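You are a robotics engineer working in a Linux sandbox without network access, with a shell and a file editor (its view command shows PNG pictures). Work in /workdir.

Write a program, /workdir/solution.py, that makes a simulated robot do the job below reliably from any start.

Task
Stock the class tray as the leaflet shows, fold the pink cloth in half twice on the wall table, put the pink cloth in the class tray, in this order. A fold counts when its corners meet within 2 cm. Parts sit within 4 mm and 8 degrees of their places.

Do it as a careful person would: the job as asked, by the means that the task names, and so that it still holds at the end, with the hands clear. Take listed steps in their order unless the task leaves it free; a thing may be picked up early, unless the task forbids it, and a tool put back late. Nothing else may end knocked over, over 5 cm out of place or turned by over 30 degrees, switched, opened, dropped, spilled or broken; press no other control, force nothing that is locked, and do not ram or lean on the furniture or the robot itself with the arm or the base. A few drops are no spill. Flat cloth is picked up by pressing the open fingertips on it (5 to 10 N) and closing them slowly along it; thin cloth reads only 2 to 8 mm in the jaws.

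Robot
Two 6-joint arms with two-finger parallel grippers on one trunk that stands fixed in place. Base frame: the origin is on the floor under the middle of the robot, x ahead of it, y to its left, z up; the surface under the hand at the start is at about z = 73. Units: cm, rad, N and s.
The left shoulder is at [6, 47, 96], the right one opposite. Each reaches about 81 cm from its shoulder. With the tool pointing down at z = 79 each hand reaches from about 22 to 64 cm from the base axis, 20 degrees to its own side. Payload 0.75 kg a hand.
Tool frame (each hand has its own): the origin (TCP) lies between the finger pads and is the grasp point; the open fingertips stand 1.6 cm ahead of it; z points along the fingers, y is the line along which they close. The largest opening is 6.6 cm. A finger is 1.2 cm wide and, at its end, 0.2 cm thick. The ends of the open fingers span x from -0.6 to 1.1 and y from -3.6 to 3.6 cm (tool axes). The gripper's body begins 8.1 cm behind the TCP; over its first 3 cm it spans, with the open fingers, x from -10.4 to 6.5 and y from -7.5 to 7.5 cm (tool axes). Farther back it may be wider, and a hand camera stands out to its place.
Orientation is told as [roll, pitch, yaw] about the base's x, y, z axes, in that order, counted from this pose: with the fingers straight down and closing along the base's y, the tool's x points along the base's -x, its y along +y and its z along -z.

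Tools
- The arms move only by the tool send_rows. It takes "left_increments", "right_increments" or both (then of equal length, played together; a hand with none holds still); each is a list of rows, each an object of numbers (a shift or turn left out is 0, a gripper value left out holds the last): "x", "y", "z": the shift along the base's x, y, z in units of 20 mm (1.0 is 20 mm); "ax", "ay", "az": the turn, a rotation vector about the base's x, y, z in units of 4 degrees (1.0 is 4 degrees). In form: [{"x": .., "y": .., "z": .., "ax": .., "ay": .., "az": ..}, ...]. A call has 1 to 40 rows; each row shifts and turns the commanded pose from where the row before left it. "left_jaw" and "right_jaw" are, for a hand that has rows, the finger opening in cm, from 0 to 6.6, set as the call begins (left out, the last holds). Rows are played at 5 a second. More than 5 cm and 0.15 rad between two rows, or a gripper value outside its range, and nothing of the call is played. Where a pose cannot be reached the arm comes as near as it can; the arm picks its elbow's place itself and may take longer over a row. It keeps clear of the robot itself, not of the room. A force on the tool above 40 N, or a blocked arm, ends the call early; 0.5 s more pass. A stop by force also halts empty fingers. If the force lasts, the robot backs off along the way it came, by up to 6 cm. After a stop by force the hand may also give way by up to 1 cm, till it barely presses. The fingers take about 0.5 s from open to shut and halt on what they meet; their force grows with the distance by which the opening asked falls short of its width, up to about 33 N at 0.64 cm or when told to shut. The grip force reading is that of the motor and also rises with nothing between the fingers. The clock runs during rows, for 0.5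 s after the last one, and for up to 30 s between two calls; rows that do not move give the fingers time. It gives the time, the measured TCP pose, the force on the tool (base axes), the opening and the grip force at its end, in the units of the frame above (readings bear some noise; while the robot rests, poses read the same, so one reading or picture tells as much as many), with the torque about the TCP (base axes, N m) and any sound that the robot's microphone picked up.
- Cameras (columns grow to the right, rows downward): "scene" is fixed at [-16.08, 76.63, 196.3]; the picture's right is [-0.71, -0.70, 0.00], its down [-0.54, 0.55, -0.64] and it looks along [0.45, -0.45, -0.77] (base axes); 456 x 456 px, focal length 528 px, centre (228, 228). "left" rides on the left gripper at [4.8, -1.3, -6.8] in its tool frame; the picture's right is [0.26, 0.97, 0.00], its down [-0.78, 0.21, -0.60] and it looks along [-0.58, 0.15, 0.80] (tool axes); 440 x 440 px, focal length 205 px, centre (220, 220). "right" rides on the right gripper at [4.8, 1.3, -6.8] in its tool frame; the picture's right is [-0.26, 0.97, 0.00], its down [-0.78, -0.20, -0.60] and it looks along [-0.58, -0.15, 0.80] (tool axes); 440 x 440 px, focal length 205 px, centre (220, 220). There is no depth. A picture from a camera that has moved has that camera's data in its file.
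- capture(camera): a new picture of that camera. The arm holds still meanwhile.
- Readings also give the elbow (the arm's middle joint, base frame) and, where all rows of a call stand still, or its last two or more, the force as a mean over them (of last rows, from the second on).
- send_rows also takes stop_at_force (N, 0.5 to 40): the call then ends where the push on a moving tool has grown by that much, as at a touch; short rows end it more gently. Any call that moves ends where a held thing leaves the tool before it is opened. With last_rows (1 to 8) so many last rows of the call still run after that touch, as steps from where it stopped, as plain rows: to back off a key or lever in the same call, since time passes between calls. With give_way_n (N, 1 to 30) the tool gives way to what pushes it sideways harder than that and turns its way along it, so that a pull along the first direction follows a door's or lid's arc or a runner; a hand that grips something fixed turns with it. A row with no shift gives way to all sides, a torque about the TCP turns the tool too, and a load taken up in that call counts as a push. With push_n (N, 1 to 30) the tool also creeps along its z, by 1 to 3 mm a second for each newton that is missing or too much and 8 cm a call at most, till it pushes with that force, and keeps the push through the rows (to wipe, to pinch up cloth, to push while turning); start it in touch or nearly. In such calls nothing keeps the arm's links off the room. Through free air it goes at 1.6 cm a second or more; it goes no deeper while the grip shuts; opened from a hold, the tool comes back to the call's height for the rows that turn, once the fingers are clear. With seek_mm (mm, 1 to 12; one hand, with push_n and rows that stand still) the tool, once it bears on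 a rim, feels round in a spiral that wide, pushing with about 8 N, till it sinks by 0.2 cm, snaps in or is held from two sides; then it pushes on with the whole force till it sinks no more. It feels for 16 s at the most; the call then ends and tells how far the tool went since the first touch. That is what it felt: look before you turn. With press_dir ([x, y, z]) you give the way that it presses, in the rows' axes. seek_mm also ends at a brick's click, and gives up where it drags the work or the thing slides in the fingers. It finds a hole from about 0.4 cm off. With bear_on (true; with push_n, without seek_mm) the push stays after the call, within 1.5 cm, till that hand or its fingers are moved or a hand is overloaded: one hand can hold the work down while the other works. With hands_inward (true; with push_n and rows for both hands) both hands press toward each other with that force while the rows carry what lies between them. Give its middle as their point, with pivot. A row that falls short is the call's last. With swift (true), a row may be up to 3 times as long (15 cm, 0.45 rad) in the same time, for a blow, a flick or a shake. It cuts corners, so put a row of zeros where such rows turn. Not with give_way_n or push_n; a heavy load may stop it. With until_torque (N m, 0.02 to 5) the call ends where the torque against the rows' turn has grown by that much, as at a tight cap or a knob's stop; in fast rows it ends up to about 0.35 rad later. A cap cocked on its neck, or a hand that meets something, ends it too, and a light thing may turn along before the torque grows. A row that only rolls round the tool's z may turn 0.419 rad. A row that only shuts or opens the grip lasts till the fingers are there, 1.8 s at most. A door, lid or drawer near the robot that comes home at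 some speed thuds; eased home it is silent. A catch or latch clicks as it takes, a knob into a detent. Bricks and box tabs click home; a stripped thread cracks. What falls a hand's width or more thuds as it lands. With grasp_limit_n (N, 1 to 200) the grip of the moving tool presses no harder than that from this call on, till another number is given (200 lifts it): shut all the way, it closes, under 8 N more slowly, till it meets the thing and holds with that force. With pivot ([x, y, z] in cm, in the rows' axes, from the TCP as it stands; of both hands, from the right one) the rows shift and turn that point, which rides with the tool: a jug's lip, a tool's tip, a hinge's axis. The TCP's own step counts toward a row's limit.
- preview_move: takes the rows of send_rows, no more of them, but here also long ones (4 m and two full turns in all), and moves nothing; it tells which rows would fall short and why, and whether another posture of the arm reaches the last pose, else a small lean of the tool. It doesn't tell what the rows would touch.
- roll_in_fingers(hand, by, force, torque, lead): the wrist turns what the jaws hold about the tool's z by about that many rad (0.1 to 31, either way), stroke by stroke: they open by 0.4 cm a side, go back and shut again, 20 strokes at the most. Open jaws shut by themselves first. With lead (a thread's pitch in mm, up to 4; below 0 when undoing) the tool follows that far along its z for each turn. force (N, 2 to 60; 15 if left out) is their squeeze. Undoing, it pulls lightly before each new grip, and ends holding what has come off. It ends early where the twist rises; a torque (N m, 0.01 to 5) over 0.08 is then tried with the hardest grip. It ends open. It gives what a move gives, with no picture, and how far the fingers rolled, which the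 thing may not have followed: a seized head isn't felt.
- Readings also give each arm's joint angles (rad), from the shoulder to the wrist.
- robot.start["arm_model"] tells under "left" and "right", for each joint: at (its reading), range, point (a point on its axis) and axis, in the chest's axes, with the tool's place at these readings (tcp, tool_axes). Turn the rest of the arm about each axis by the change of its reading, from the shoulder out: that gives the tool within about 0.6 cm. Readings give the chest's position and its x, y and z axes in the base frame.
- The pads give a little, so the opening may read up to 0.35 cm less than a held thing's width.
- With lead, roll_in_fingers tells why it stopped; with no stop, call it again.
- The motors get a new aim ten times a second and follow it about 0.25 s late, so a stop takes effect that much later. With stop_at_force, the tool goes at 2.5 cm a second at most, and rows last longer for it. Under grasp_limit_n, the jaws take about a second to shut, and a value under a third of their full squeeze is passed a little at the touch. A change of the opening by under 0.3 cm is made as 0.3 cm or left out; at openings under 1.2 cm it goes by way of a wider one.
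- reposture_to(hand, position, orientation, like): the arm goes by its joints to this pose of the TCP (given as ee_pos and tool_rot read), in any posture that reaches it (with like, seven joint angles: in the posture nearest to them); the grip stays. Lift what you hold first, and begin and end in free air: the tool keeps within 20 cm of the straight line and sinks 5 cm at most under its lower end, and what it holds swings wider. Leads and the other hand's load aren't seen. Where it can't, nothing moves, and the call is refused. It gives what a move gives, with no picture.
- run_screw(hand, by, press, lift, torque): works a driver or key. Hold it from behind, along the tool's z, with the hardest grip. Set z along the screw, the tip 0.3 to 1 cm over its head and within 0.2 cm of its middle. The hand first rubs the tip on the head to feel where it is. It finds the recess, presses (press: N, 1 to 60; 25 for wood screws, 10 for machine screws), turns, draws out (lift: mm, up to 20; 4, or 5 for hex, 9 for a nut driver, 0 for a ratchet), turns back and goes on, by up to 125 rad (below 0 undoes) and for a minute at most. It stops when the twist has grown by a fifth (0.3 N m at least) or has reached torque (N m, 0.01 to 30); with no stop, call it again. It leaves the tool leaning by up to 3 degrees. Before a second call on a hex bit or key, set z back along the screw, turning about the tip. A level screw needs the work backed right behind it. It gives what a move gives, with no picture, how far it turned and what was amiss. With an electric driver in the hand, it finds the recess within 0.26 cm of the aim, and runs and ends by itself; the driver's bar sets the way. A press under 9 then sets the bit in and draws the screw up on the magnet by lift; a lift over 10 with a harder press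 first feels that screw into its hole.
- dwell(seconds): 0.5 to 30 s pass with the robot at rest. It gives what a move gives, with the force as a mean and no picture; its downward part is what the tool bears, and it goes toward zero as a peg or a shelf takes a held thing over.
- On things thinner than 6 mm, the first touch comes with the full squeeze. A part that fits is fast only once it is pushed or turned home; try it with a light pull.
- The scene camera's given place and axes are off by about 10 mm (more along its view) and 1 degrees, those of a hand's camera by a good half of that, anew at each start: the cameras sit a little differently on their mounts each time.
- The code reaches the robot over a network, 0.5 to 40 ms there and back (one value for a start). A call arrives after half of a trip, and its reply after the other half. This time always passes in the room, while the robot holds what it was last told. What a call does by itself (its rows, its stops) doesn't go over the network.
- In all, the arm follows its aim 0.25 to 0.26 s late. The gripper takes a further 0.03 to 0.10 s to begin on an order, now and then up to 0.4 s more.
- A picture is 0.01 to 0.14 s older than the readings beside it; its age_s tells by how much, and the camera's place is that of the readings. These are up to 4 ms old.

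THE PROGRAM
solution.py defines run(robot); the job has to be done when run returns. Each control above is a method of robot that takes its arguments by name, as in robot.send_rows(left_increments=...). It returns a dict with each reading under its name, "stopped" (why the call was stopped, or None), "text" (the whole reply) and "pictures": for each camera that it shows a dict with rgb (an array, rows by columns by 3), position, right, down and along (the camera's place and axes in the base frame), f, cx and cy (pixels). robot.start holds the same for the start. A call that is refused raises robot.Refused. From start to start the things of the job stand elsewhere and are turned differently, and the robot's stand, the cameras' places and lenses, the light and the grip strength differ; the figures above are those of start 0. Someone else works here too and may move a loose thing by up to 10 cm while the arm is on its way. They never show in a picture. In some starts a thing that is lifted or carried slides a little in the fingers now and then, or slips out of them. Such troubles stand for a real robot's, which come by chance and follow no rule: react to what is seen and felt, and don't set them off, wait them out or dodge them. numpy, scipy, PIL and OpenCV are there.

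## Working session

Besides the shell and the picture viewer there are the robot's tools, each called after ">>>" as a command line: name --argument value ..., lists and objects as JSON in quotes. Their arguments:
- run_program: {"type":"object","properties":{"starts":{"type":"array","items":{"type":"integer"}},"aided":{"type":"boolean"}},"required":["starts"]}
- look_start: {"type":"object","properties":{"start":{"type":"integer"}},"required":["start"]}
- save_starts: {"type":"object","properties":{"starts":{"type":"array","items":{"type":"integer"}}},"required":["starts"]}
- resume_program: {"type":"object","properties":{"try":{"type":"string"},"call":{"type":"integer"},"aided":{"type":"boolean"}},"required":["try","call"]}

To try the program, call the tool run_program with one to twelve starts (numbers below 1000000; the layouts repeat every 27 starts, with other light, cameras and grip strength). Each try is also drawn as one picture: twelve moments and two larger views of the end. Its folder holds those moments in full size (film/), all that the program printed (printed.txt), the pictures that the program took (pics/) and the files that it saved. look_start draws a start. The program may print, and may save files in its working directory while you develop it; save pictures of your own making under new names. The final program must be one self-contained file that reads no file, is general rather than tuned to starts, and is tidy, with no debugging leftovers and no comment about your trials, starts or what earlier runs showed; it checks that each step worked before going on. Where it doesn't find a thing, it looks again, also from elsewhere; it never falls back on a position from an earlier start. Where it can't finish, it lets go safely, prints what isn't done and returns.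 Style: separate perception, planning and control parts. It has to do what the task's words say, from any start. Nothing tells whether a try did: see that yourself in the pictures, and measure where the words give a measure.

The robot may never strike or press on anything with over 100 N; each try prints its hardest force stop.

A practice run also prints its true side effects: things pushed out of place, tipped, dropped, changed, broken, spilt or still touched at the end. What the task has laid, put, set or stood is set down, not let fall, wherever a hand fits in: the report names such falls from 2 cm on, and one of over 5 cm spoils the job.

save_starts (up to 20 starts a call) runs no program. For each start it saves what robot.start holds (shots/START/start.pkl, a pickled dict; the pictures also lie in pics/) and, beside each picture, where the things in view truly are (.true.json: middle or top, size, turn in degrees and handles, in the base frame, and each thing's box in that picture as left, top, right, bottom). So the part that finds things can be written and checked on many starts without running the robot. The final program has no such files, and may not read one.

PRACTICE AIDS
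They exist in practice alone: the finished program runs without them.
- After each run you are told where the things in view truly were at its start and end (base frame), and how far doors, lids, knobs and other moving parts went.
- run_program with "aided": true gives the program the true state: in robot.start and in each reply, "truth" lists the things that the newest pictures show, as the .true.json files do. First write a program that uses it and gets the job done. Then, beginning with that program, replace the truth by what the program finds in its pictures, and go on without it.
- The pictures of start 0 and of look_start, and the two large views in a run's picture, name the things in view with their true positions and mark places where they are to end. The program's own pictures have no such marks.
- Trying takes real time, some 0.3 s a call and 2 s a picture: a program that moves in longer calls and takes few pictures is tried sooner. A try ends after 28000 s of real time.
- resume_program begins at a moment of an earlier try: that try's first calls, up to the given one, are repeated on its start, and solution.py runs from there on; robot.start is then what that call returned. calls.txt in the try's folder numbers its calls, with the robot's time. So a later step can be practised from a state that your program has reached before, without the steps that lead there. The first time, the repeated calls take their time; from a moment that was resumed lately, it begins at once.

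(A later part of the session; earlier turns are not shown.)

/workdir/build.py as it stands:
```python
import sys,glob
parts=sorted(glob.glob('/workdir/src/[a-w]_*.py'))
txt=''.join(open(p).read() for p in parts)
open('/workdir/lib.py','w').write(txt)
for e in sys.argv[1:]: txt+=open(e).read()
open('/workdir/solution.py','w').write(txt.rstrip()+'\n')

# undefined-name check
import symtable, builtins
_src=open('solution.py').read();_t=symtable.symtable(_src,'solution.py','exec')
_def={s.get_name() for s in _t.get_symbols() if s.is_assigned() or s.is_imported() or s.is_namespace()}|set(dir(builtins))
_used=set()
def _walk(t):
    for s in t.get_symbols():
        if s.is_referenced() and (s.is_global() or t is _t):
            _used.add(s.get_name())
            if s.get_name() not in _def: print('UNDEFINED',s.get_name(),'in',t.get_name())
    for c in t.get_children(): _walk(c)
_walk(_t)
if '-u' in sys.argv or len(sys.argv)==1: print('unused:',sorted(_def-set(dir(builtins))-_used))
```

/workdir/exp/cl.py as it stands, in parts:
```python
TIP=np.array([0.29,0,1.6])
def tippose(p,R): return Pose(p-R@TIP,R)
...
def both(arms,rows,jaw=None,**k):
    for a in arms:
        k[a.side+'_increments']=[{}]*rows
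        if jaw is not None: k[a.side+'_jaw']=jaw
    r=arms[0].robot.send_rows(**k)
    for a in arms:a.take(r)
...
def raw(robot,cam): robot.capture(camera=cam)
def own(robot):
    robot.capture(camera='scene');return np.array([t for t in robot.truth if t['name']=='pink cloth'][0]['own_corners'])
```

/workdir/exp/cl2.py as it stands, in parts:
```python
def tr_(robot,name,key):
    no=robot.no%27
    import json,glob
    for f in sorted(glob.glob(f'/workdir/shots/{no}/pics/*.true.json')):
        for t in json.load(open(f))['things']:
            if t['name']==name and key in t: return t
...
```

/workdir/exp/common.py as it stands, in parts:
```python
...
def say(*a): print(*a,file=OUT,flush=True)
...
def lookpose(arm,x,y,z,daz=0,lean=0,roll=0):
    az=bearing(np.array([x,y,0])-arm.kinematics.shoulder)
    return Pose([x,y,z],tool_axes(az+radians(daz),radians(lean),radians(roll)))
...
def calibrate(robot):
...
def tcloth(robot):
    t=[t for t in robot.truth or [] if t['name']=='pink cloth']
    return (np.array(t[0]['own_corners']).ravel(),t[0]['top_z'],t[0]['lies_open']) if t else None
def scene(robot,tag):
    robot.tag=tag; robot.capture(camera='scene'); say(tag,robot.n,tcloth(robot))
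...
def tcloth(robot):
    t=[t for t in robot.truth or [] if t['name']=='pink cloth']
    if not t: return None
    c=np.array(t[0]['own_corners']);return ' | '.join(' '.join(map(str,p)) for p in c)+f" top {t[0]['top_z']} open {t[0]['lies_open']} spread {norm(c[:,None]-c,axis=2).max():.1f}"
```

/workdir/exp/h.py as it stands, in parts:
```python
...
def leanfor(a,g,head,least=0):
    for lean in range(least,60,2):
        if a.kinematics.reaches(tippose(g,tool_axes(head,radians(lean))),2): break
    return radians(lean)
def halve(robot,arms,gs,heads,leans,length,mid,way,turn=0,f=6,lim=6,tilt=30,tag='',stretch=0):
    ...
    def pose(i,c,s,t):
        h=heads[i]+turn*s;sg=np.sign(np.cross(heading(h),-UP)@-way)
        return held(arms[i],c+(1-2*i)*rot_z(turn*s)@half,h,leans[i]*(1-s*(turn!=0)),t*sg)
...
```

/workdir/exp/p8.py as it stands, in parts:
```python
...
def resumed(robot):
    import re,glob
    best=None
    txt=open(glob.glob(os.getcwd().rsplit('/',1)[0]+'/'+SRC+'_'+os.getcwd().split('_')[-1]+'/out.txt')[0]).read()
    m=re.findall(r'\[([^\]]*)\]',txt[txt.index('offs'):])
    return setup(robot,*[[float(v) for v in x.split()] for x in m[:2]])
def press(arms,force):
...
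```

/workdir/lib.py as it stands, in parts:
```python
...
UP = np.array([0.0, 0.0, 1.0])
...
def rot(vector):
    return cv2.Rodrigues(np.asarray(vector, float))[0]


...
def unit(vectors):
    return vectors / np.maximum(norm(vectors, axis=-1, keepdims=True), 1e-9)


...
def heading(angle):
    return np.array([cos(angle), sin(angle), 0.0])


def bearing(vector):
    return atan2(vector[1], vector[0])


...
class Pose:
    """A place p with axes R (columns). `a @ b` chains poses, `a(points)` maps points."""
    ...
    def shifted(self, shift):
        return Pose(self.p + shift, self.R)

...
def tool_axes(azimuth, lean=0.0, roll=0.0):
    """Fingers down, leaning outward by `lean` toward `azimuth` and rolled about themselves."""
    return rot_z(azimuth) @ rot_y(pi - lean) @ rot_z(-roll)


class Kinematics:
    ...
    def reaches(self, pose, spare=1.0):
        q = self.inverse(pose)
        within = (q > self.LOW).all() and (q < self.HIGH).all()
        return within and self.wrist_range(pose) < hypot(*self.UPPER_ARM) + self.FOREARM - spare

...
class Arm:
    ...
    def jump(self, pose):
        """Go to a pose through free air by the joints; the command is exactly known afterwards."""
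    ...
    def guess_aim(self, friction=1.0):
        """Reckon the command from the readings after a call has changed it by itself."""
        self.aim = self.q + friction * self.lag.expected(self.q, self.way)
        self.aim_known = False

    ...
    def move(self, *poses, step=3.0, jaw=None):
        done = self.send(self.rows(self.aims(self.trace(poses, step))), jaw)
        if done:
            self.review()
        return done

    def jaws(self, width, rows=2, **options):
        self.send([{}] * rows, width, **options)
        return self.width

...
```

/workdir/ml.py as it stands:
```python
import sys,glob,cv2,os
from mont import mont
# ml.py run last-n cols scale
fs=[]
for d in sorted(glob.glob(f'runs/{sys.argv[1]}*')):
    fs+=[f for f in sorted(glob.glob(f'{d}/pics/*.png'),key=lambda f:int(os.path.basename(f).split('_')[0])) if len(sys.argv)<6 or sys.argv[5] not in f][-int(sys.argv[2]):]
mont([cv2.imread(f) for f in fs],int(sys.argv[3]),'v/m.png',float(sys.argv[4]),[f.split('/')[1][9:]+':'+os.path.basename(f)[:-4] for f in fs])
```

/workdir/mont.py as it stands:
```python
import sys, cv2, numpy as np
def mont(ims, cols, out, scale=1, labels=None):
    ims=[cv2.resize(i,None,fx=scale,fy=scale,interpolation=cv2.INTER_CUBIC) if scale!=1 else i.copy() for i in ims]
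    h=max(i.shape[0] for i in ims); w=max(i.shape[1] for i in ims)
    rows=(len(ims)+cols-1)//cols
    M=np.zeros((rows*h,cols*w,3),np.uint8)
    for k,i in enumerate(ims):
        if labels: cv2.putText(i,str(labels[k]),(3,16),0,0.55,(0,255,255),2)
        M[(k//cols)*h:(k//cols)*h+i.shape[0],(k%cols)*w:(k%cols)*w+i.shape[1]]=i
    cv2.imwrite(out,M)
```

```bash
cd /workdir; cat > exp/p18.py <<'E'
SRC='039'
def go(robot):
    L,R=resumed(robot);no=int(os.getcwd().split('start')[-1])
    tunnel(robot,L,R)
def tunnel(robot,L,R,inside=3.0,mid=5.8,gap=3.6,tilt=45):
    c=own(robot);ey=unit((c[0]+c[3]-c[1]-c[2])*[1,1,0]);ex=np.cross(ey,UP);psi=bearing(ex)
    end=c[1:3].mean(0);end=end+ey*((c[1:3]-end)@ey).max()
    g=end-ex*mid;g[2]=73.0
    def Q(d,z,t,local=TIP,side=0):
        T=rot(ex*radians(t))@tool_axes(psi);return Pose(g+ey*d+ex*side+UP*z-T@local,T)
    low=lambda w:[.29,-w/2,1.6]
    R.jump(Q(-10,12,tilt));R.jaws(4,1)
    p=g+ey*(inside+.4)+UP*.3;lean=leanfor(L,p,psi-pi/2,25);P=tippose(p,tool_axes(psi-pi/2,lean));L.jump(P.shifted(UP*8));say('lean',degrees(lean))
    L.move(P.shifted(UP*3),jaw=6.6);L.move(P.shifted(UP*.3),step=1);press([L],12)
    both([L],8,gap,push_n=12,press_dir=[0,0,-1],grasp_limit_n=12);L.guess_aim(0);side=(L.pose(TIP)-g)@ex;say('arch',L.width,L.pose(TIP)-g)
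    R.move(Q(-3,4,tilt,low(4),side));R.move(Q(-2.5,.4,tilt,low(4),side),step=1);raw(robot,'right');raw(robot,'left');say('low',R.pose(low(4))-g,tcloth(robot),robot.n)
    R.move(Q(1.8,.4,tilt,low(4),side),step=.7);raw(robot,'right');say('in',R.pose(low(4))-g)
    for w,z in ((2.5,.9),(1.2,1.2),(0,1.3)):R.move(Q(2.0,z,tilt,low(w),side),jaw=w,step=1)
    R.jaws(0,4);say('shut',R.width,robot.n);raw(robot,'right')
    L.move(L.pose.shifted(UP*4+ey*3),step=1.5);L.move(lookpose(L,g[0]-4,g[1]+33,88,0,25,30),jaw=6.6);raw(robot,'right')
    R.move(Q(1,5,45,side=side),Q(1,9,45,side=side),Q(1.5,13,40,side=side),step=1.2);raw(robot,'right');raw(robot,'left');c=own(robot);say('apex',R.width,R.pose(TIP),tcloth(robot),robot.n)
    left=(c[0]+c[3])/2;av=(left-g)@ey;side=(left-g)@ex-mid+side
    for t in range(40,70,3):
        if R.kinematics.reaches(Q(av-2,2,t,side=side),1.0): break
    say('left end',av,side,'tilt',t)
    R.move(Q(av-16,13,t,side=side),Q(av-12,11,t,side=side),Q(av-7.5,6,t,side=side),step=1.2)
    R.move(Q(av-5,2.2,t,side=side),step=1);raw(robot,'left');say('down',R.pose(TIP),tcloth(robot),robot.n)
    for w in (1.5,3):R.move(Q(av-5,2.2,t,low(w),side),jaw=w,step=1)
    R.move(R.pose.shifted(ey*3.5-UP*.3),step=1);R.move(R.pose.shifted(UP*8-ey*1));raw(robot,'left');scene(robot,'done')
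E
python build.py exp/common.py exp/cl.py exp/cl2.py exp/p8.py exp/h.py exp/p18.py
```

```text
(no output)
```

>>> resume_program --try "039_start12" --call 62 --aided true

```text
start 12: the program ran to its end; ended at 127 s after 37 calls; force stops 0; side effects: none; picture: runs/040_start12/film.png
truly, at the start (base frame, cm): class tray middle [48.2, -35.5, 76.4], turned -86.0 degrees; ribbon spool middle [29.8, 34.9, 74.2], turned -11.0 degrees; ribbon spool middle [48.6, 43.4, 74.5], turned -15.0 degrees; ribbon spool middle [38.6, 43.8, 74.5], turned 76.0 degrees; ribbon spool middle [47.7, 31.3, 74.5], turned 166.0 degrees; ribbon spool middle [31.6, 21.9, 73.9], turned 3.0 degrees; stamen tube middle [41.2, 49.6, 76.4], turned -75.0 degrees; stamen tube middle [55.3, 27.0, 77.0], turned -83.0 degrees; stamen tube middle [59.6, 34.5, 77.0], turned -83.0 degrees; stamen tube middle [62.9, 47.8, 76.4], turned 81.0 degrees; tint pot middle [66.5, 26.0, 75.1], turned 36.0 degrees; tint pot middle [37.4, 34.1, 75.7], turned 118.0 degrees; pink cloth middle [43.4, -0.2, 73.1], its own corners [[29.8, 16.6, 73.1], [29.2, -16.6, 73.1], [56.8, -16.5, 73.1], [57.6, 15.6, 73.1]], 99% lying open; wall table top [51.0, 0.0, 73.0], turned -90.0 degrees; class tray top [42.4, -36.0, 73.5], turned -86.0 degrees; parts board middle [47.2, 34.5, 74.1], turned -90.0 degrees
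truly, at the end (base frame, cm): class tray middle [48.2, -35.5, 76.4], turned -86.0 degrees; ribbon spool middle [29.8, 34.9, 74.2], turned -11.0 degrees; ribbon spool middle [48.6, 43.4, 74.5], turned -15.0 degrees; ribbon spool middle [38.6, 43.8, 74.5], turned 76.0 degrees; ribbon spool middle [47.7, 31.3, 74.5], turned 166.0 degrees; ribbon spool middle [31.6, 21.9, 73.9], turned 3.0 degrees; stamen tube middle [41.2, 49.6, 76.4], turned -75.0 degrees; stamen tube middle [55.3, 27.0, 77.0], turned -83.0 degrees; stamen tube middle [59.6, 34.5, 77.0], turned -83.0 degrees; stamen tube middle [62.9, 47.8, 76.4], turned 81.0 degrees; tint pot middle [66.5, 26.0, 75.1], turned 36.0 degrees; tint pot middle [37.4, 34.1, 75.7], turned 118.0 degrees; pink cloth middle [41.3, 5.1, 73.5], its own corners [[47.9, 13.2, 73.1], [46.4, 12.1, 75.1], [48.7, 12.9, 73.1], [47.2, 12.9, 73.2]], 26% lying open; class tray top [42.4, -36.0, 73.5], turned -86.0 degrees; parts board middle [47.2, 34.5, 74.1], turned -90.0 degrees; leaflet middle [67.9, 0.0, 87.7], turned -88.0 degrees
```

```bash
cd /workdir; cat runs/040_start12/out.txt; python ml.py 040 9 5 0.7 scene
```

```text
lean 29.000000000000004
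arch 3.43 [0.86 2.7  0.48]
low [ 0.92 -2.45  0.54] 47.5 19.1 73.1 | 45.8 -14.3 73.1 | 45.3 -14.3 73.2 | 46.5 18.7 73.2 top 75.7 open 0.46 spread 33.5 14
in [0.92 1.9  0.33]
shut 0.22 20
apex 0.22 [ 41.17 -12.23  85.61] 47.9 13.2 73.1 | 44.6 -14.5 86.3 | 46.5 -15.2 85.8 | 46.9 12.8 73.2 top 87.6 open 0.4 spread 31.1 28
left end 26.806677198406213 1.8821040222470193 tilt 40
down [42.53  8.   75.36] 47.9 13.2 73.1 | 45.4 5.6 75.7 | 48.1 5.5 76.2 | 47.2 12.9 73.2 top 77.4 open 0.27 spread 8.4 31
done 37 47.9 13.2 73.1 | 46.4 12.1 75.1 | 48.7 12.9 73.1 | 47.2 12.9 73.2 top 76.1 open 0.26 spread 3.2
```

View /workdir/v/m.png

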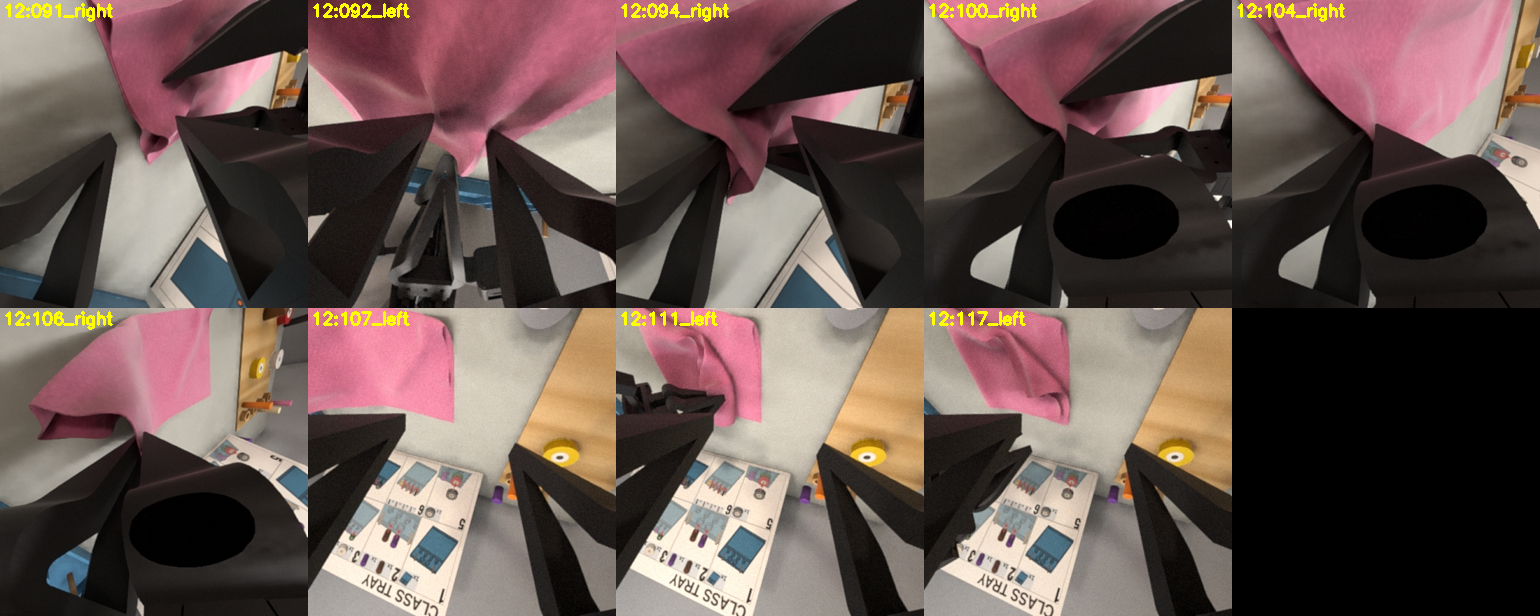

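```bash
cd /workdir; cat > exp/p18.py <<'E'
SRC='039'
def go(robot):
    no=int(os.getcwd().split('start')[-1]);robot.no=no%27
    tt=tr_(robot,'class tray','centre');robot.rim=rim=tt['centre'][1]+11.5+8*abs(sin(radians(tt['yaw']+90)));edge=tr_(robot,'wall table','top')['top'][0]-22.85
    if robot.start['t']>5: L,R=resumed(robot)
    else:
        L,R,c=calibrate(robot);NL,NR,FR,FL=c;yaw=bearing(FL+FR-NL-NR);ex=heading(yaw);ey=np.cross(UP,ex)
        y=max(rim+8.5,-15)+16.8
        gs=[(NL+FL)/2-ey*2.2,(NR+FR)/2+ey*2.2];hs=[yaw-pi/2,yaw+pi/2]
        halve(robot,(L,R),gs,hs,[leanfor(a,g,h) for a,g,h in zip((L,R),gs,hs)],10.85,np.array([max(edge,31.5)+4,y,73.1]),-heading(0),-yaw,tilt=35,stretch=-.5)
        say('resume',robot.n)
    tunnel(robot,L,R)
def tunnel(robot,L,R,inside=3.0,mid=6.6,gap=3.6,tilt=45):
    c=own(robot);ey=unit((c[0]+c[3]-c[1]-c[2])*[1,1,0]);ex=np.cross(ey,UP);psi=bearing(ex)
    end=c[1:3].mean(0);end=end+ey*((c[1:3]-end)@ey).max()
    g=end-ex*mid;g[2]=73.0
    def Q(d,z,t,local=TIP,side=0):
        T=rot(ex*radians(t))@tool_axes(psi);return Pose(g+ey*d+ex*side+UP*z-T@local,T)
    low=lambda w:[.29,-w/2,1.6]
    R.jump(Q(-10,12,tilt));R.jaws(4,1)
    p=g+ey*(inside+.4)+UP*.3;lean=leanfor(L,p,psi-pi/2,25);P=tippose(p,tool_axes(psi-pi/2,lean));L.jump(P.shifted(UP*8));say('lean',degrees(lean))
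    L.move(P.shifted(UP*3),jaw=6.6);L.move(P.shifted(UP*.3),step=1);press([L],12)
    both([L],8,gap,push_n=12,press_dir=[0,0,-1],grasp_limit_n=12);L.guess_aim(0);side=(L.pose(TIP)-g)@ex;say('arch',L.width,L.pose(TIP)-g)
    R.move(Q(-3,4,tilt,low(4),side));R.move(Q(-2.5,.4,tilt,low(4),side),step=1);raw(robot,'right');raw(robot,'left');say('low',R.pose(low(4))-g,tcloth(robot),robot.n)
    R.move(Q(1.6,.4,tilt,low(4),side),step=.7);say('in',R.pose(low(4))-g)
    for w,z in ((2.5,.9),(1.2,1.2),(0,1.3)):R.move(Q(1.8,z,tilt,low(w),side),jaw=w,step=1)
    R.jaws(0,4);say('shut',R.width,robot.n)
    L.move(L.pose.shifted(UP*4+ey*3),step=1.5);L.move(lookpose(L,g[0]-4,g[1]+26,88,0,25,0),jaw=6.6)
    want=(max(robot.rim+22,0)-g[1])/ey[1];back=min(want-26.5,0)
    R.move(Q(0,5,45,side=side),Q(back,9,40,side=side),Q(back,13,30,side=side),step=1.2);raw(robot,'right');raw(robot,'left');c=own(robot);say('apex',R.width,R.pose(TIP),tcloth(robot),robot.n)
    left=(c[0]+c[3])/2;av=(left-g)@ey;side=(left-g)@ex-mid
    for t in range(-20,70,3):
        if R.kinematics.reaches(Q(av-1,2,t,side=side),1.2): break
    say('left end',av,side,'tilt',t)
    R.move(Q(av-16,13,(t+30)/2,side=side),Q(av-11.5,11,t,side=side),Q(av-6.5,6,t,side=side),step=1.2);raw(robot,'left')
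    stop=av-3-max(t,0)/25
    R.move(Q(stop,2.2,t,side=side),step=1);raw(robot,'left');say('down',R.pose(TIP),tcloth(robot),robot.n)
    for w in (1.5,3):R.move(Q(stop,2.2,t,low(w),side),jaw=w,step=1)
    R.move(R.pose.shifted(ey*3-UP*.3),step=1);R.move(R.pose.shifted(UP*8-ey*1));R.move(lookpose(R,g[0]-3,g[1]+av-12,86,0,10,-40),jaw=6.6);raw(robot,'right');scene(robot,'done')
E
sed -i 's/^def tr_(robot,name,key):/def tr_(robot,name,key):/' exp/cl2.py; python build.py exp/common.py exp/cl.py exp/cl2.py exp/p8.py exp/h.py exp/p18.py
```

```text
(no output)
```

>>> run_program --starts '[0,1,7,13]' --aided true

```text
start 0: the program ran to its end; ended at 131 s after 99 calls; force stops 0; side effects: none; picture: runs/041_start0/film.png
truly, at the start (base frame, cm): class tray middle [53.4, -29.7, 76.4], turned -93.0 degrees; ribbon spool middle [43.7, 37.9, 74.5], turned 152.0 degrees; ribbon spool middle [48.1, 51.1, 74.2], turned -62.0 degrees; ribbon spool middle [45.3, 25.8, 73.9], turned 90.0 degrees; ribbon spool middle [36.4, 48.5, 74.4], turned -161.0 degrees; ribbon spool middle [73.2, 49.2, 73.9], turned -35.0 degrees; stamen tube middle [35.3, 34.2, 76.4], turned -33.0 degrees; stamen tube middle [38.0, 26.5, 73.9], turned 175.0 degrees; stamen tube middle [51.9, 33.8, 77.0], turned -110.0 degrees; stamen tube middle [72.5, 34.0, 76.4], turned -66.0 degrees; tint pot middle [57.7, 36.3, 75.7], turned -70.0 degrees; tint pot middle [59.5, 43.9, 75.7], turned 123.0 degrees; pink cloth middle [49.1, 2.8, 73.1], its own corners [[35.4, 19.5, 73.1], [35.0, -13.7, 73.1], [62.6, -13.5, 73.1], [63.2, 18.7, 73.1]], 98% lying open; wall table top [56.0, 5.0, 73.0], turned -90.0 degrees; class tray top [47.6, -29.4, 73.5], turned -93.0 degrees
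truly, at the end (base frame, cm): class tray middle [53.4, -29.7, 76.4], turned -93.0 degrees; ribbon spool middle [43.7, 37.9, 74.5], turned 152.0 degrees; ribbon spool middle [48.1, 51.1, 74.2], turned -62.0 degrees; ribbon spool middle [45.3, 25.8, 73.9], turned 90.0 degrees; ribbon spool middle [36.3, 48.5, 74.4], turned -161.0 degrees; ribbon spool middle [73.2, 49.2, 73.9], turned -35.0 degrees; stamen tube middle [35.3, 34.2, 76.4], turned -33.0 degrees; stamen tube middle [37.6, 26.6, 73.9], turned 176.0 degrees; stamen tube middle [51.9, 33.8, 77.0], turned -110.0 degrees; stamen tube middle [72.5, 34.0, 76.4], turned -66.0 degrees; tint pot middle [57.7, 36.3, 75.7], turned -70.0 degrees; tint pot middle [59.5, 43.9, 75.7], turned 123.0 degrees; pink cloth middle [42.0, -3.6, 73.5], its own corners [[44.6, 8.2, 73.1], [54.2, -3.8, 73.4], [46.3, 5.5, 73.1], [48.1, 3.6, 73.1]], 33% lying open; wall table top [56.0, 5.0, 73.0], turned -90.0 degrees; class tray top [47.6, -29.4, 73.5], turned -93.0 degrees; parts board middle [52.2, 39.5, 74.1], turned -90.0 degrees

start 1: the program ran to its end; ended at 131 s after 99 calls; force stops 0; side effects: class tube3 on the floor; picture: runs/041_start1/film.png
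truly, at the start (base frame, cm): class tray middle [58.3, -30.8, 76.4], turned -88.0 degrees; ribbon spool middle [35.8, 43.5, 74.3], turned 88.0 degrees; ribbon spool middle [53.8, 51.9, 73.9], turned 106.0 degrees; ribbon spool middle [40.4, 51.0, 74.2], turned -170.0 degrees; ribbon spool middle [48.6, 32.9, 74.5], turned -166.0 degrees; ribbon spool middle [40.9, 26.0, 73.9], turned -171.0 degrees; stamen tube middle [75.9, 39.3, 76.4], turned 57.0 degrees; stamen tube middle [56.9, 26.5, 73.9], turned 169.0 degrees; stamen tube middle [60.5, 52.0, 76.4], turned 2.0 degrees; stamen tube middle [47.2, 26.2, 76.4], turned -57.0 degrees; tint pot middle [74.5, 48.4, 75.1], turned 117.0 degrees; tint pot middle [53.3, 39.5, 75.7], turned 139.0 degrees; pink cloth middle [51.6, 3.7, 73.1], its own corners [[36.9, 19.6, 73.1], [38.5, -13.7, 73.1], [66.3, -11.8, 73.4], [64.8, 20.3, 73.1]], 100% lying open; wall table top [56.0, 5.0, 73.0], turned -90.0 degrees; class tray top [52.6, -31.0, 73.5], turned -88.0 degrees; parts board middle [52.2, 39.5, 74.1], turned -90.0 degrees
truly, at the end (base frame, cm): class tray middle [58.3, -30.8, 76.4], turned -88.0 degrees; ribbon spool middle [35.8, 43.5, 74.3], turned 88.0 degrees; ribbon spool middle [53.8, 51.9, 73.9], turned 106.0 degrees; ribbon spool middle [40.4, 51.0, 74.2], turned -170.0 degrees; ribbon spool middle [48.6, 32.9, 74.5], turned -166.0 degrees; ribbon spool middle [40.9, 26.0, 73.9], turned -171.0 degrees; stamen tube middle [75.9, 39.3, 76.4], turned 57.0 degrees; stamen tube middle [56.9, 26.5, 73.9], turned 169.0 degrees; stamen tube middle [60.5, 52.0, 76.4], turned 2.0 degrees; tint pot middle [74.5, 48.4, 75.1], turned 117.0 degrees; tint pot middle [53.3, 39.5, 75.7], turned 139.0 degrees;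 pink cloth middle [41.4, -5.9, 73.8], its own corners [[45.6, 5.0, 73.1], [41.2, -14.4, 74.9], [41.7, -3.3, 77.1], [48.3, 0.7, 73.1]], 27% lying open; wall table top [56.0, 5.0, 73.0], turned -90.0 degrees; class tray top [52.6, -31.0, 73.5], turned -88.0 degrees; parts board middle [52.2, 39.5, 74.1], turned -90.0 degrees; leaflet middle [72.0, 7.3, 87.7], turned -90.0 degrees

start 7: the program ran to its end; ended at 128 s after 99 calls; force stops 0; side effects: none; picture: runs/041_start7/film.png
truly, at the start (base frame, cm): class tray middle [54.5, -26.7, 76.4], turned -91.0 degrees; ribbon spool middle [42.5, 40.8, 74.5], turned -166.0 degrees; ribbon spool middle [68.8, 44.5, 73.9], turned -164.0 degrees; ribbon spool middle [32.8, 49.5, 74.5], turned 48.0 degrees; ribbon spool middle [31.1, 57.0, 73.9], turned -33.0 degrees; ribbon spool middle [52.8, 47.0, 74.5], turned -5.0 degrees; stamen tube middle [53.0, 30.0, 76.4], turned -48.0 degrees; stamen tube middle [38.2, 56.5, 76.4], turned -63.0 degrees; stamen tube middle [51.9, 41.3, 77.0], turned -133.0 degrees; stamen tube middle [69.1, 54.1, 76.4], turned -60.0 degrees; tint pot middle [43.9, 56.0, 75.1], turned -10.0 degrees; tint pot middle [46.6, 31.4, 74.3], turned 5.0 degrees; pink cloth middle [42.4, 10.4, 73.1], its own corners [[28.1, 26.6, 73.1], [28.8, -6.6, 73.1], [56.5, -5.4, 73.1], [56.0, 26.7, 73.1]], 98% lying open; wall table top [51.1, 10.0, 73.0], turned -90.0 degrees; class tray top [48.8, -26.6, 73.5], turned -91.0 degrees; parts board middle [47.2, 44.5, 74.1], turned -90.0 degrees
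truly, at the end (base frame, cm): class tray middle [54.5, -26.7, 76.4], turned -91.0 degrees; ribbon spool middle [42.5, 40.8, 74.5], turned -166.0 degrees; ribbon spool middle [68.8, 44.5, 73.9], turned -164.0 degrees; ribbon spool middle [32.8, 49.5, 74.5], turned 48.0 degrees; ribbon spool middle [31.1, 57.0, 73.9], turned -33.0 degrees; ribbon spool middle [52.8, 47.0, 74.5], turned -5.0 degrees; stamen tube middle [53.0, 30.0, 76.4], turned -48.0 degrees; stamen tube middle [38.2, 56.5, 76.4], turned -63.0 degrees; stamen tube middle [51.9, 41.3, 77.0], turned -133.0 degrees; stamen tube middle [69.1, 54.1, 76.4], turned -60.0 degrees; tint pot middle [43.9, 56.0, 75.1], turned -10.0 degrees; tint pot middle [46.6, 31.4, 74.3], turned 5.0 degrees; pink cloth middle [38.6, -2.0, 73.5], its own corners [[45.3, 5.7, 73.1], [42.5, 6.2, 74.0], [43.5, 7.2, 73.3], [45.4, 5.1, 73.1]], 25% lying open; wall table top [51.1, 10.0, 73.0], turned -90.0 degrees; class tray top [48.8, -26.6, 73.5], turned -91.0 degrees; parts board middle [47.2, 44.5, 74.1], turned -90.0 degrees

start 13: the program ran to its end; ended at 134 s after 99 calls; force stops 0; side effects: none; picture: runs/041_start13/film.png
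truly, at the start (base frame, cm): class tray middle [49.8, -35.0, 76.4], turned -93.0 degrees; ribbon spool middle [53.2, 26.9, 74.5], turned -4.0 degrees; ribbon spool middle [38.9, 22.3, 73.9], turned 3.0 degrees; ribbon spool middle [31.1, 46.6, 73.9], turned 155.0 degrees; ribbon spool middle [31.3, 27.0, 74.4], turned 111.0 degrees; ribbon spool middle [33.9, 35.4, 74.5], turned -179.0 degrees; stamen tube middle [39.1, 35.0, 77.0], turned 158.0 degrees; stamen tube middle [41.8, 42.7, 77.0], turned -175.0 degrees; stamen tube middle [48.2, 41.3, 77.0], turned -66.0 degrees; stamen tube middle [67.5, 32.1, 76.4], turned -87.0 degrees; tint pot middle [69.3, 43.5, 75.1], turned -131.0 degrees; tint pot middle [65.2, 28.9, 74.3], turned 94.0 degrees; pink cloth middle [42.9, -2.8, 73.1], its own corners [[29.1, 13.8, 73.1], [28.8, -19.4, 73.1], [56.5, -19.0, 73.1], [56.9, 13.1, 73.1]], 100% lying open; wall table top [51.0, 0.0, 73.0], turned -90.0 degrees; class tray top [44.1, -34.7, 73.5], turned -93.0 degrees; parts board middle [47.2, 34.5, 74.1], turned -90.0 degrees
truly, at the end (base frame, cm): class tray middle [49.8, -35.0, 76.4], turned -93.0 degrees; ribbon spool middle [53.2, 26.9, 74.5], turned -4.0 degrees; ribbon spool middle [38.9, 22.3, 73.9], turned 3.0 degrees; ribbon spool middle [31.1, 46.6, 73.9], turned 155.0 degrees; ribbon spool middle [31.3, 27.0, 74.4], turned 111.0 degrees; ribbon spool middle [33.9, 35.4, 74.5], turned -179.0 degrees; stamen tube middle [48.2, 41.3, 77.0], turned -66.0 degrees; stamen tube middle [67.5, 32.1, 76.4], turned -87.0 degrees; tint pot middle [69.3, 43.5, 75.1], turned -131.0 degrees; tint pot middle [65.2, 28.9, 74.3], turned 94.0 degrees; pink cloth middle [40.3, -8.6, 73.6], its own corners [[42.5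, 3.3, 73.1], [42.0, -16.7, 75.2], [43.7, 2.1, 73.1], [46.7, -1.7, 73.1]], 29% lying open; wall table top [51.0, 0.0, 73.0], turned -90.0 degrees; class tray top [44.1, -34.7, 73.5], turned -93.0 degrees; parts board middle [47.2, 34.5, 74.1], turned -90.0 degrees; leaflet middle [68.0, 2.1, 87.7], turned -91.0 degrees
```

```bash
cd /workdir; for d in runs/041*; do echo $d; grep -A30 '^laid' $d/out.txt | sed 's/array//g' | cut -c1-170; done;  python ml.py 041 5 5 0.7 scene
```

```text
runs/041_start0
laid 63 48.0 24.2 74.8 | 47.7 -9.2 73.1 | 47.8 -9.1 73.1 | 48.2 23.8 74.5 top 76.2 open 0.47 spread 33.4
resume 63
lean 25.0
arch 3.63 [0.69 2.93 0.44]
low [ 0.83 -2.45  0.38] 48.3 23.9 74.0 | 46.9 -9.8 73.1 | 47.0 -9.7 73.1 | 48.5 23.4 73.8 top 75.7 open 0.44 spread 33.7 77
in [1.08 0.93 0.16]
shut 0.15 82
apex 0.15 [ 41.8  -22.09  86.43] 44.3 8.0 73.1 | 48.8 -16.8 73.5 | 45.7 -26.5 84.3 | 47.9 3.4 73.1 top 88.1 open 0.41 spread 36.3 88
left end 14.781227452388698 -1.8066866348876625 tilt 10
down [39.49  2.26 75.12] 44.6 8.2 73.1 | 49.8 -9.8 74.5 | 46.3 3.2 77.3 | 48.1 3.6 73.1 top 77.4 open 0.29 spread 18.8 92
done 99 44.6 8.2 73.1 | 54.2 -3.8 73.4 | 46.3 5.5 73.1 | 48.1 3.6 73.1 top 75.5 open 0.33 spread 15.4
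runs/041_start1
laid 63 48.0 22.6 73.1 | 47.0 -11.2 73.1 | 48.3 -11.2 73.1 | 48.2 22.2 73.1 top 76.0 open 0.48 spread 33.8
resume 63
lean 25.0
arch 3.53 [0.19 2.62 0.79]
low [ 0.11 -2.46  0.4 ] 48.3 21.5 73.1 | 45.9 -11.8 73.1 | 46.8 -12.0 73.1 | 48.4 21.1 73.1 top 75.6 open 0.45 spread 33.5 77
in [0.27 1.12 0.3 ]
shut 0.22 82
apex 0.22 [ 41.13 -23.53  86.  ] 45.5 4.7 73.1 | 41.6 -18.6 74.3 | 41.9 -27.4 84.2 | 48.2 0.5 73.1 top 87.8 open 0.38 spread 34.2 88
left end 13.779344621521913 -0.9847331174199372 tilt 1
down [40.3  -0.24 75.36] 45.6 5.0 73.1 | 41.2 -14.3 74.8 | 41.4 -4.4 74.0 | 48.3 0.7 73.1 top 77.4 open 0.27 spread 19.9 92
done 99 45.6 5.0 73.1 | 41.2 -14.4 74.9 | 41.7 -3.3 77.1 | 48.3 0.7 73.1 top 77.3 open 0.27 spread 20.0
runs/041_start13
laid 63 46.3 19.2 73.1 | 45.9 -14.7 73.1 | 46.1 -14.7 73.1 | 46.5 18.7 73.1 top 75.0 open 0.47 spread 33.9
resume 63
lean 31.0
arch 3.64 [0.51 2.22 1.04]
low [ 0.59 -2.49  0.54] 46.6 17.7 73.1 | 44.8 -16.2 73.1 | 45.0 -16.1 73.1 | 46.9 17.1 73.1 top 75.5 open 0.45 spread 33.9 77
in [0.83 1.54 0.45]
shut 0.16 82
apex 0.16 [ 39.7  -26.51  86.04] 42.5 3.3 73.1 | 46.6 -23.2 73.0 | 44.9 -30.3 85.9 | 46.7 -1.7 73.1 top 88.4 open 0.43 spread 36.0 88
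left end 15.481075672075255 -1.5841377111729606 tilt -5
down [37.88 -2.16 75.12] 42.5 3.4 73.1 | 42.0 -17.9 74.8 | 43.3 1.0 76.2 | 46.7 -1.7 73.1 top 77.9 open 0.29 spread 21.4 92
done 99 42.5 3.3 73.1 | 42.0 -16.7 75.2 | 43.7 2.1 73.1 | 46.7 -1.7 73.1 top 76.1 open 0.29 spread 20.1
runs/041_start7
laid 63 46.0 27.6 73.1 | 46.2 -6.4 73.1 | 46.3 -6.1 73.2 | 46.1 27.1 73.1 top 75.6 open 0.47 spread 34.0
resume 63
lean 25.0
arch 3.53 [0.41 2.36 0.64]
low [ 0.54 -2.48  0.36] 46.5 26.5 73.1 | 45.0 -7.4 73.1 | 45.1 -7.3 73.2 | 46.6 26.0 73.1 top 75.3 open 0.44 spread 33.9 77
in [0.43 1.34 0.23]
shut 0.36 82
apex 0.32 [ 40.05 -19.45  85.85] 45.1 5.6 73.1 | 42.3 -23.0 84.8 | 45.7 -22.1 85.9 | 45.3 5.1 73.1 top 87.6 open 0.36 spread 31.0 88
left end 11.456344666893571 -0.9809350034312141 tilt 7
down [38.54  2.04 75.17] 45.3 5.7 73.1 | 40.2 -1.6 75.9 | 44.1 5.4 75.8 | 45.4 5.1 73.1 top 77.7 open 0.23 spread 9.3 92
done 99 45.3 5.7 73.1 | 42.5 6.2 74.0 | 43.5 7.2 73.3 | 45.4 5.1 73.1 top 76.1 open 0.25 spread 3.2
```

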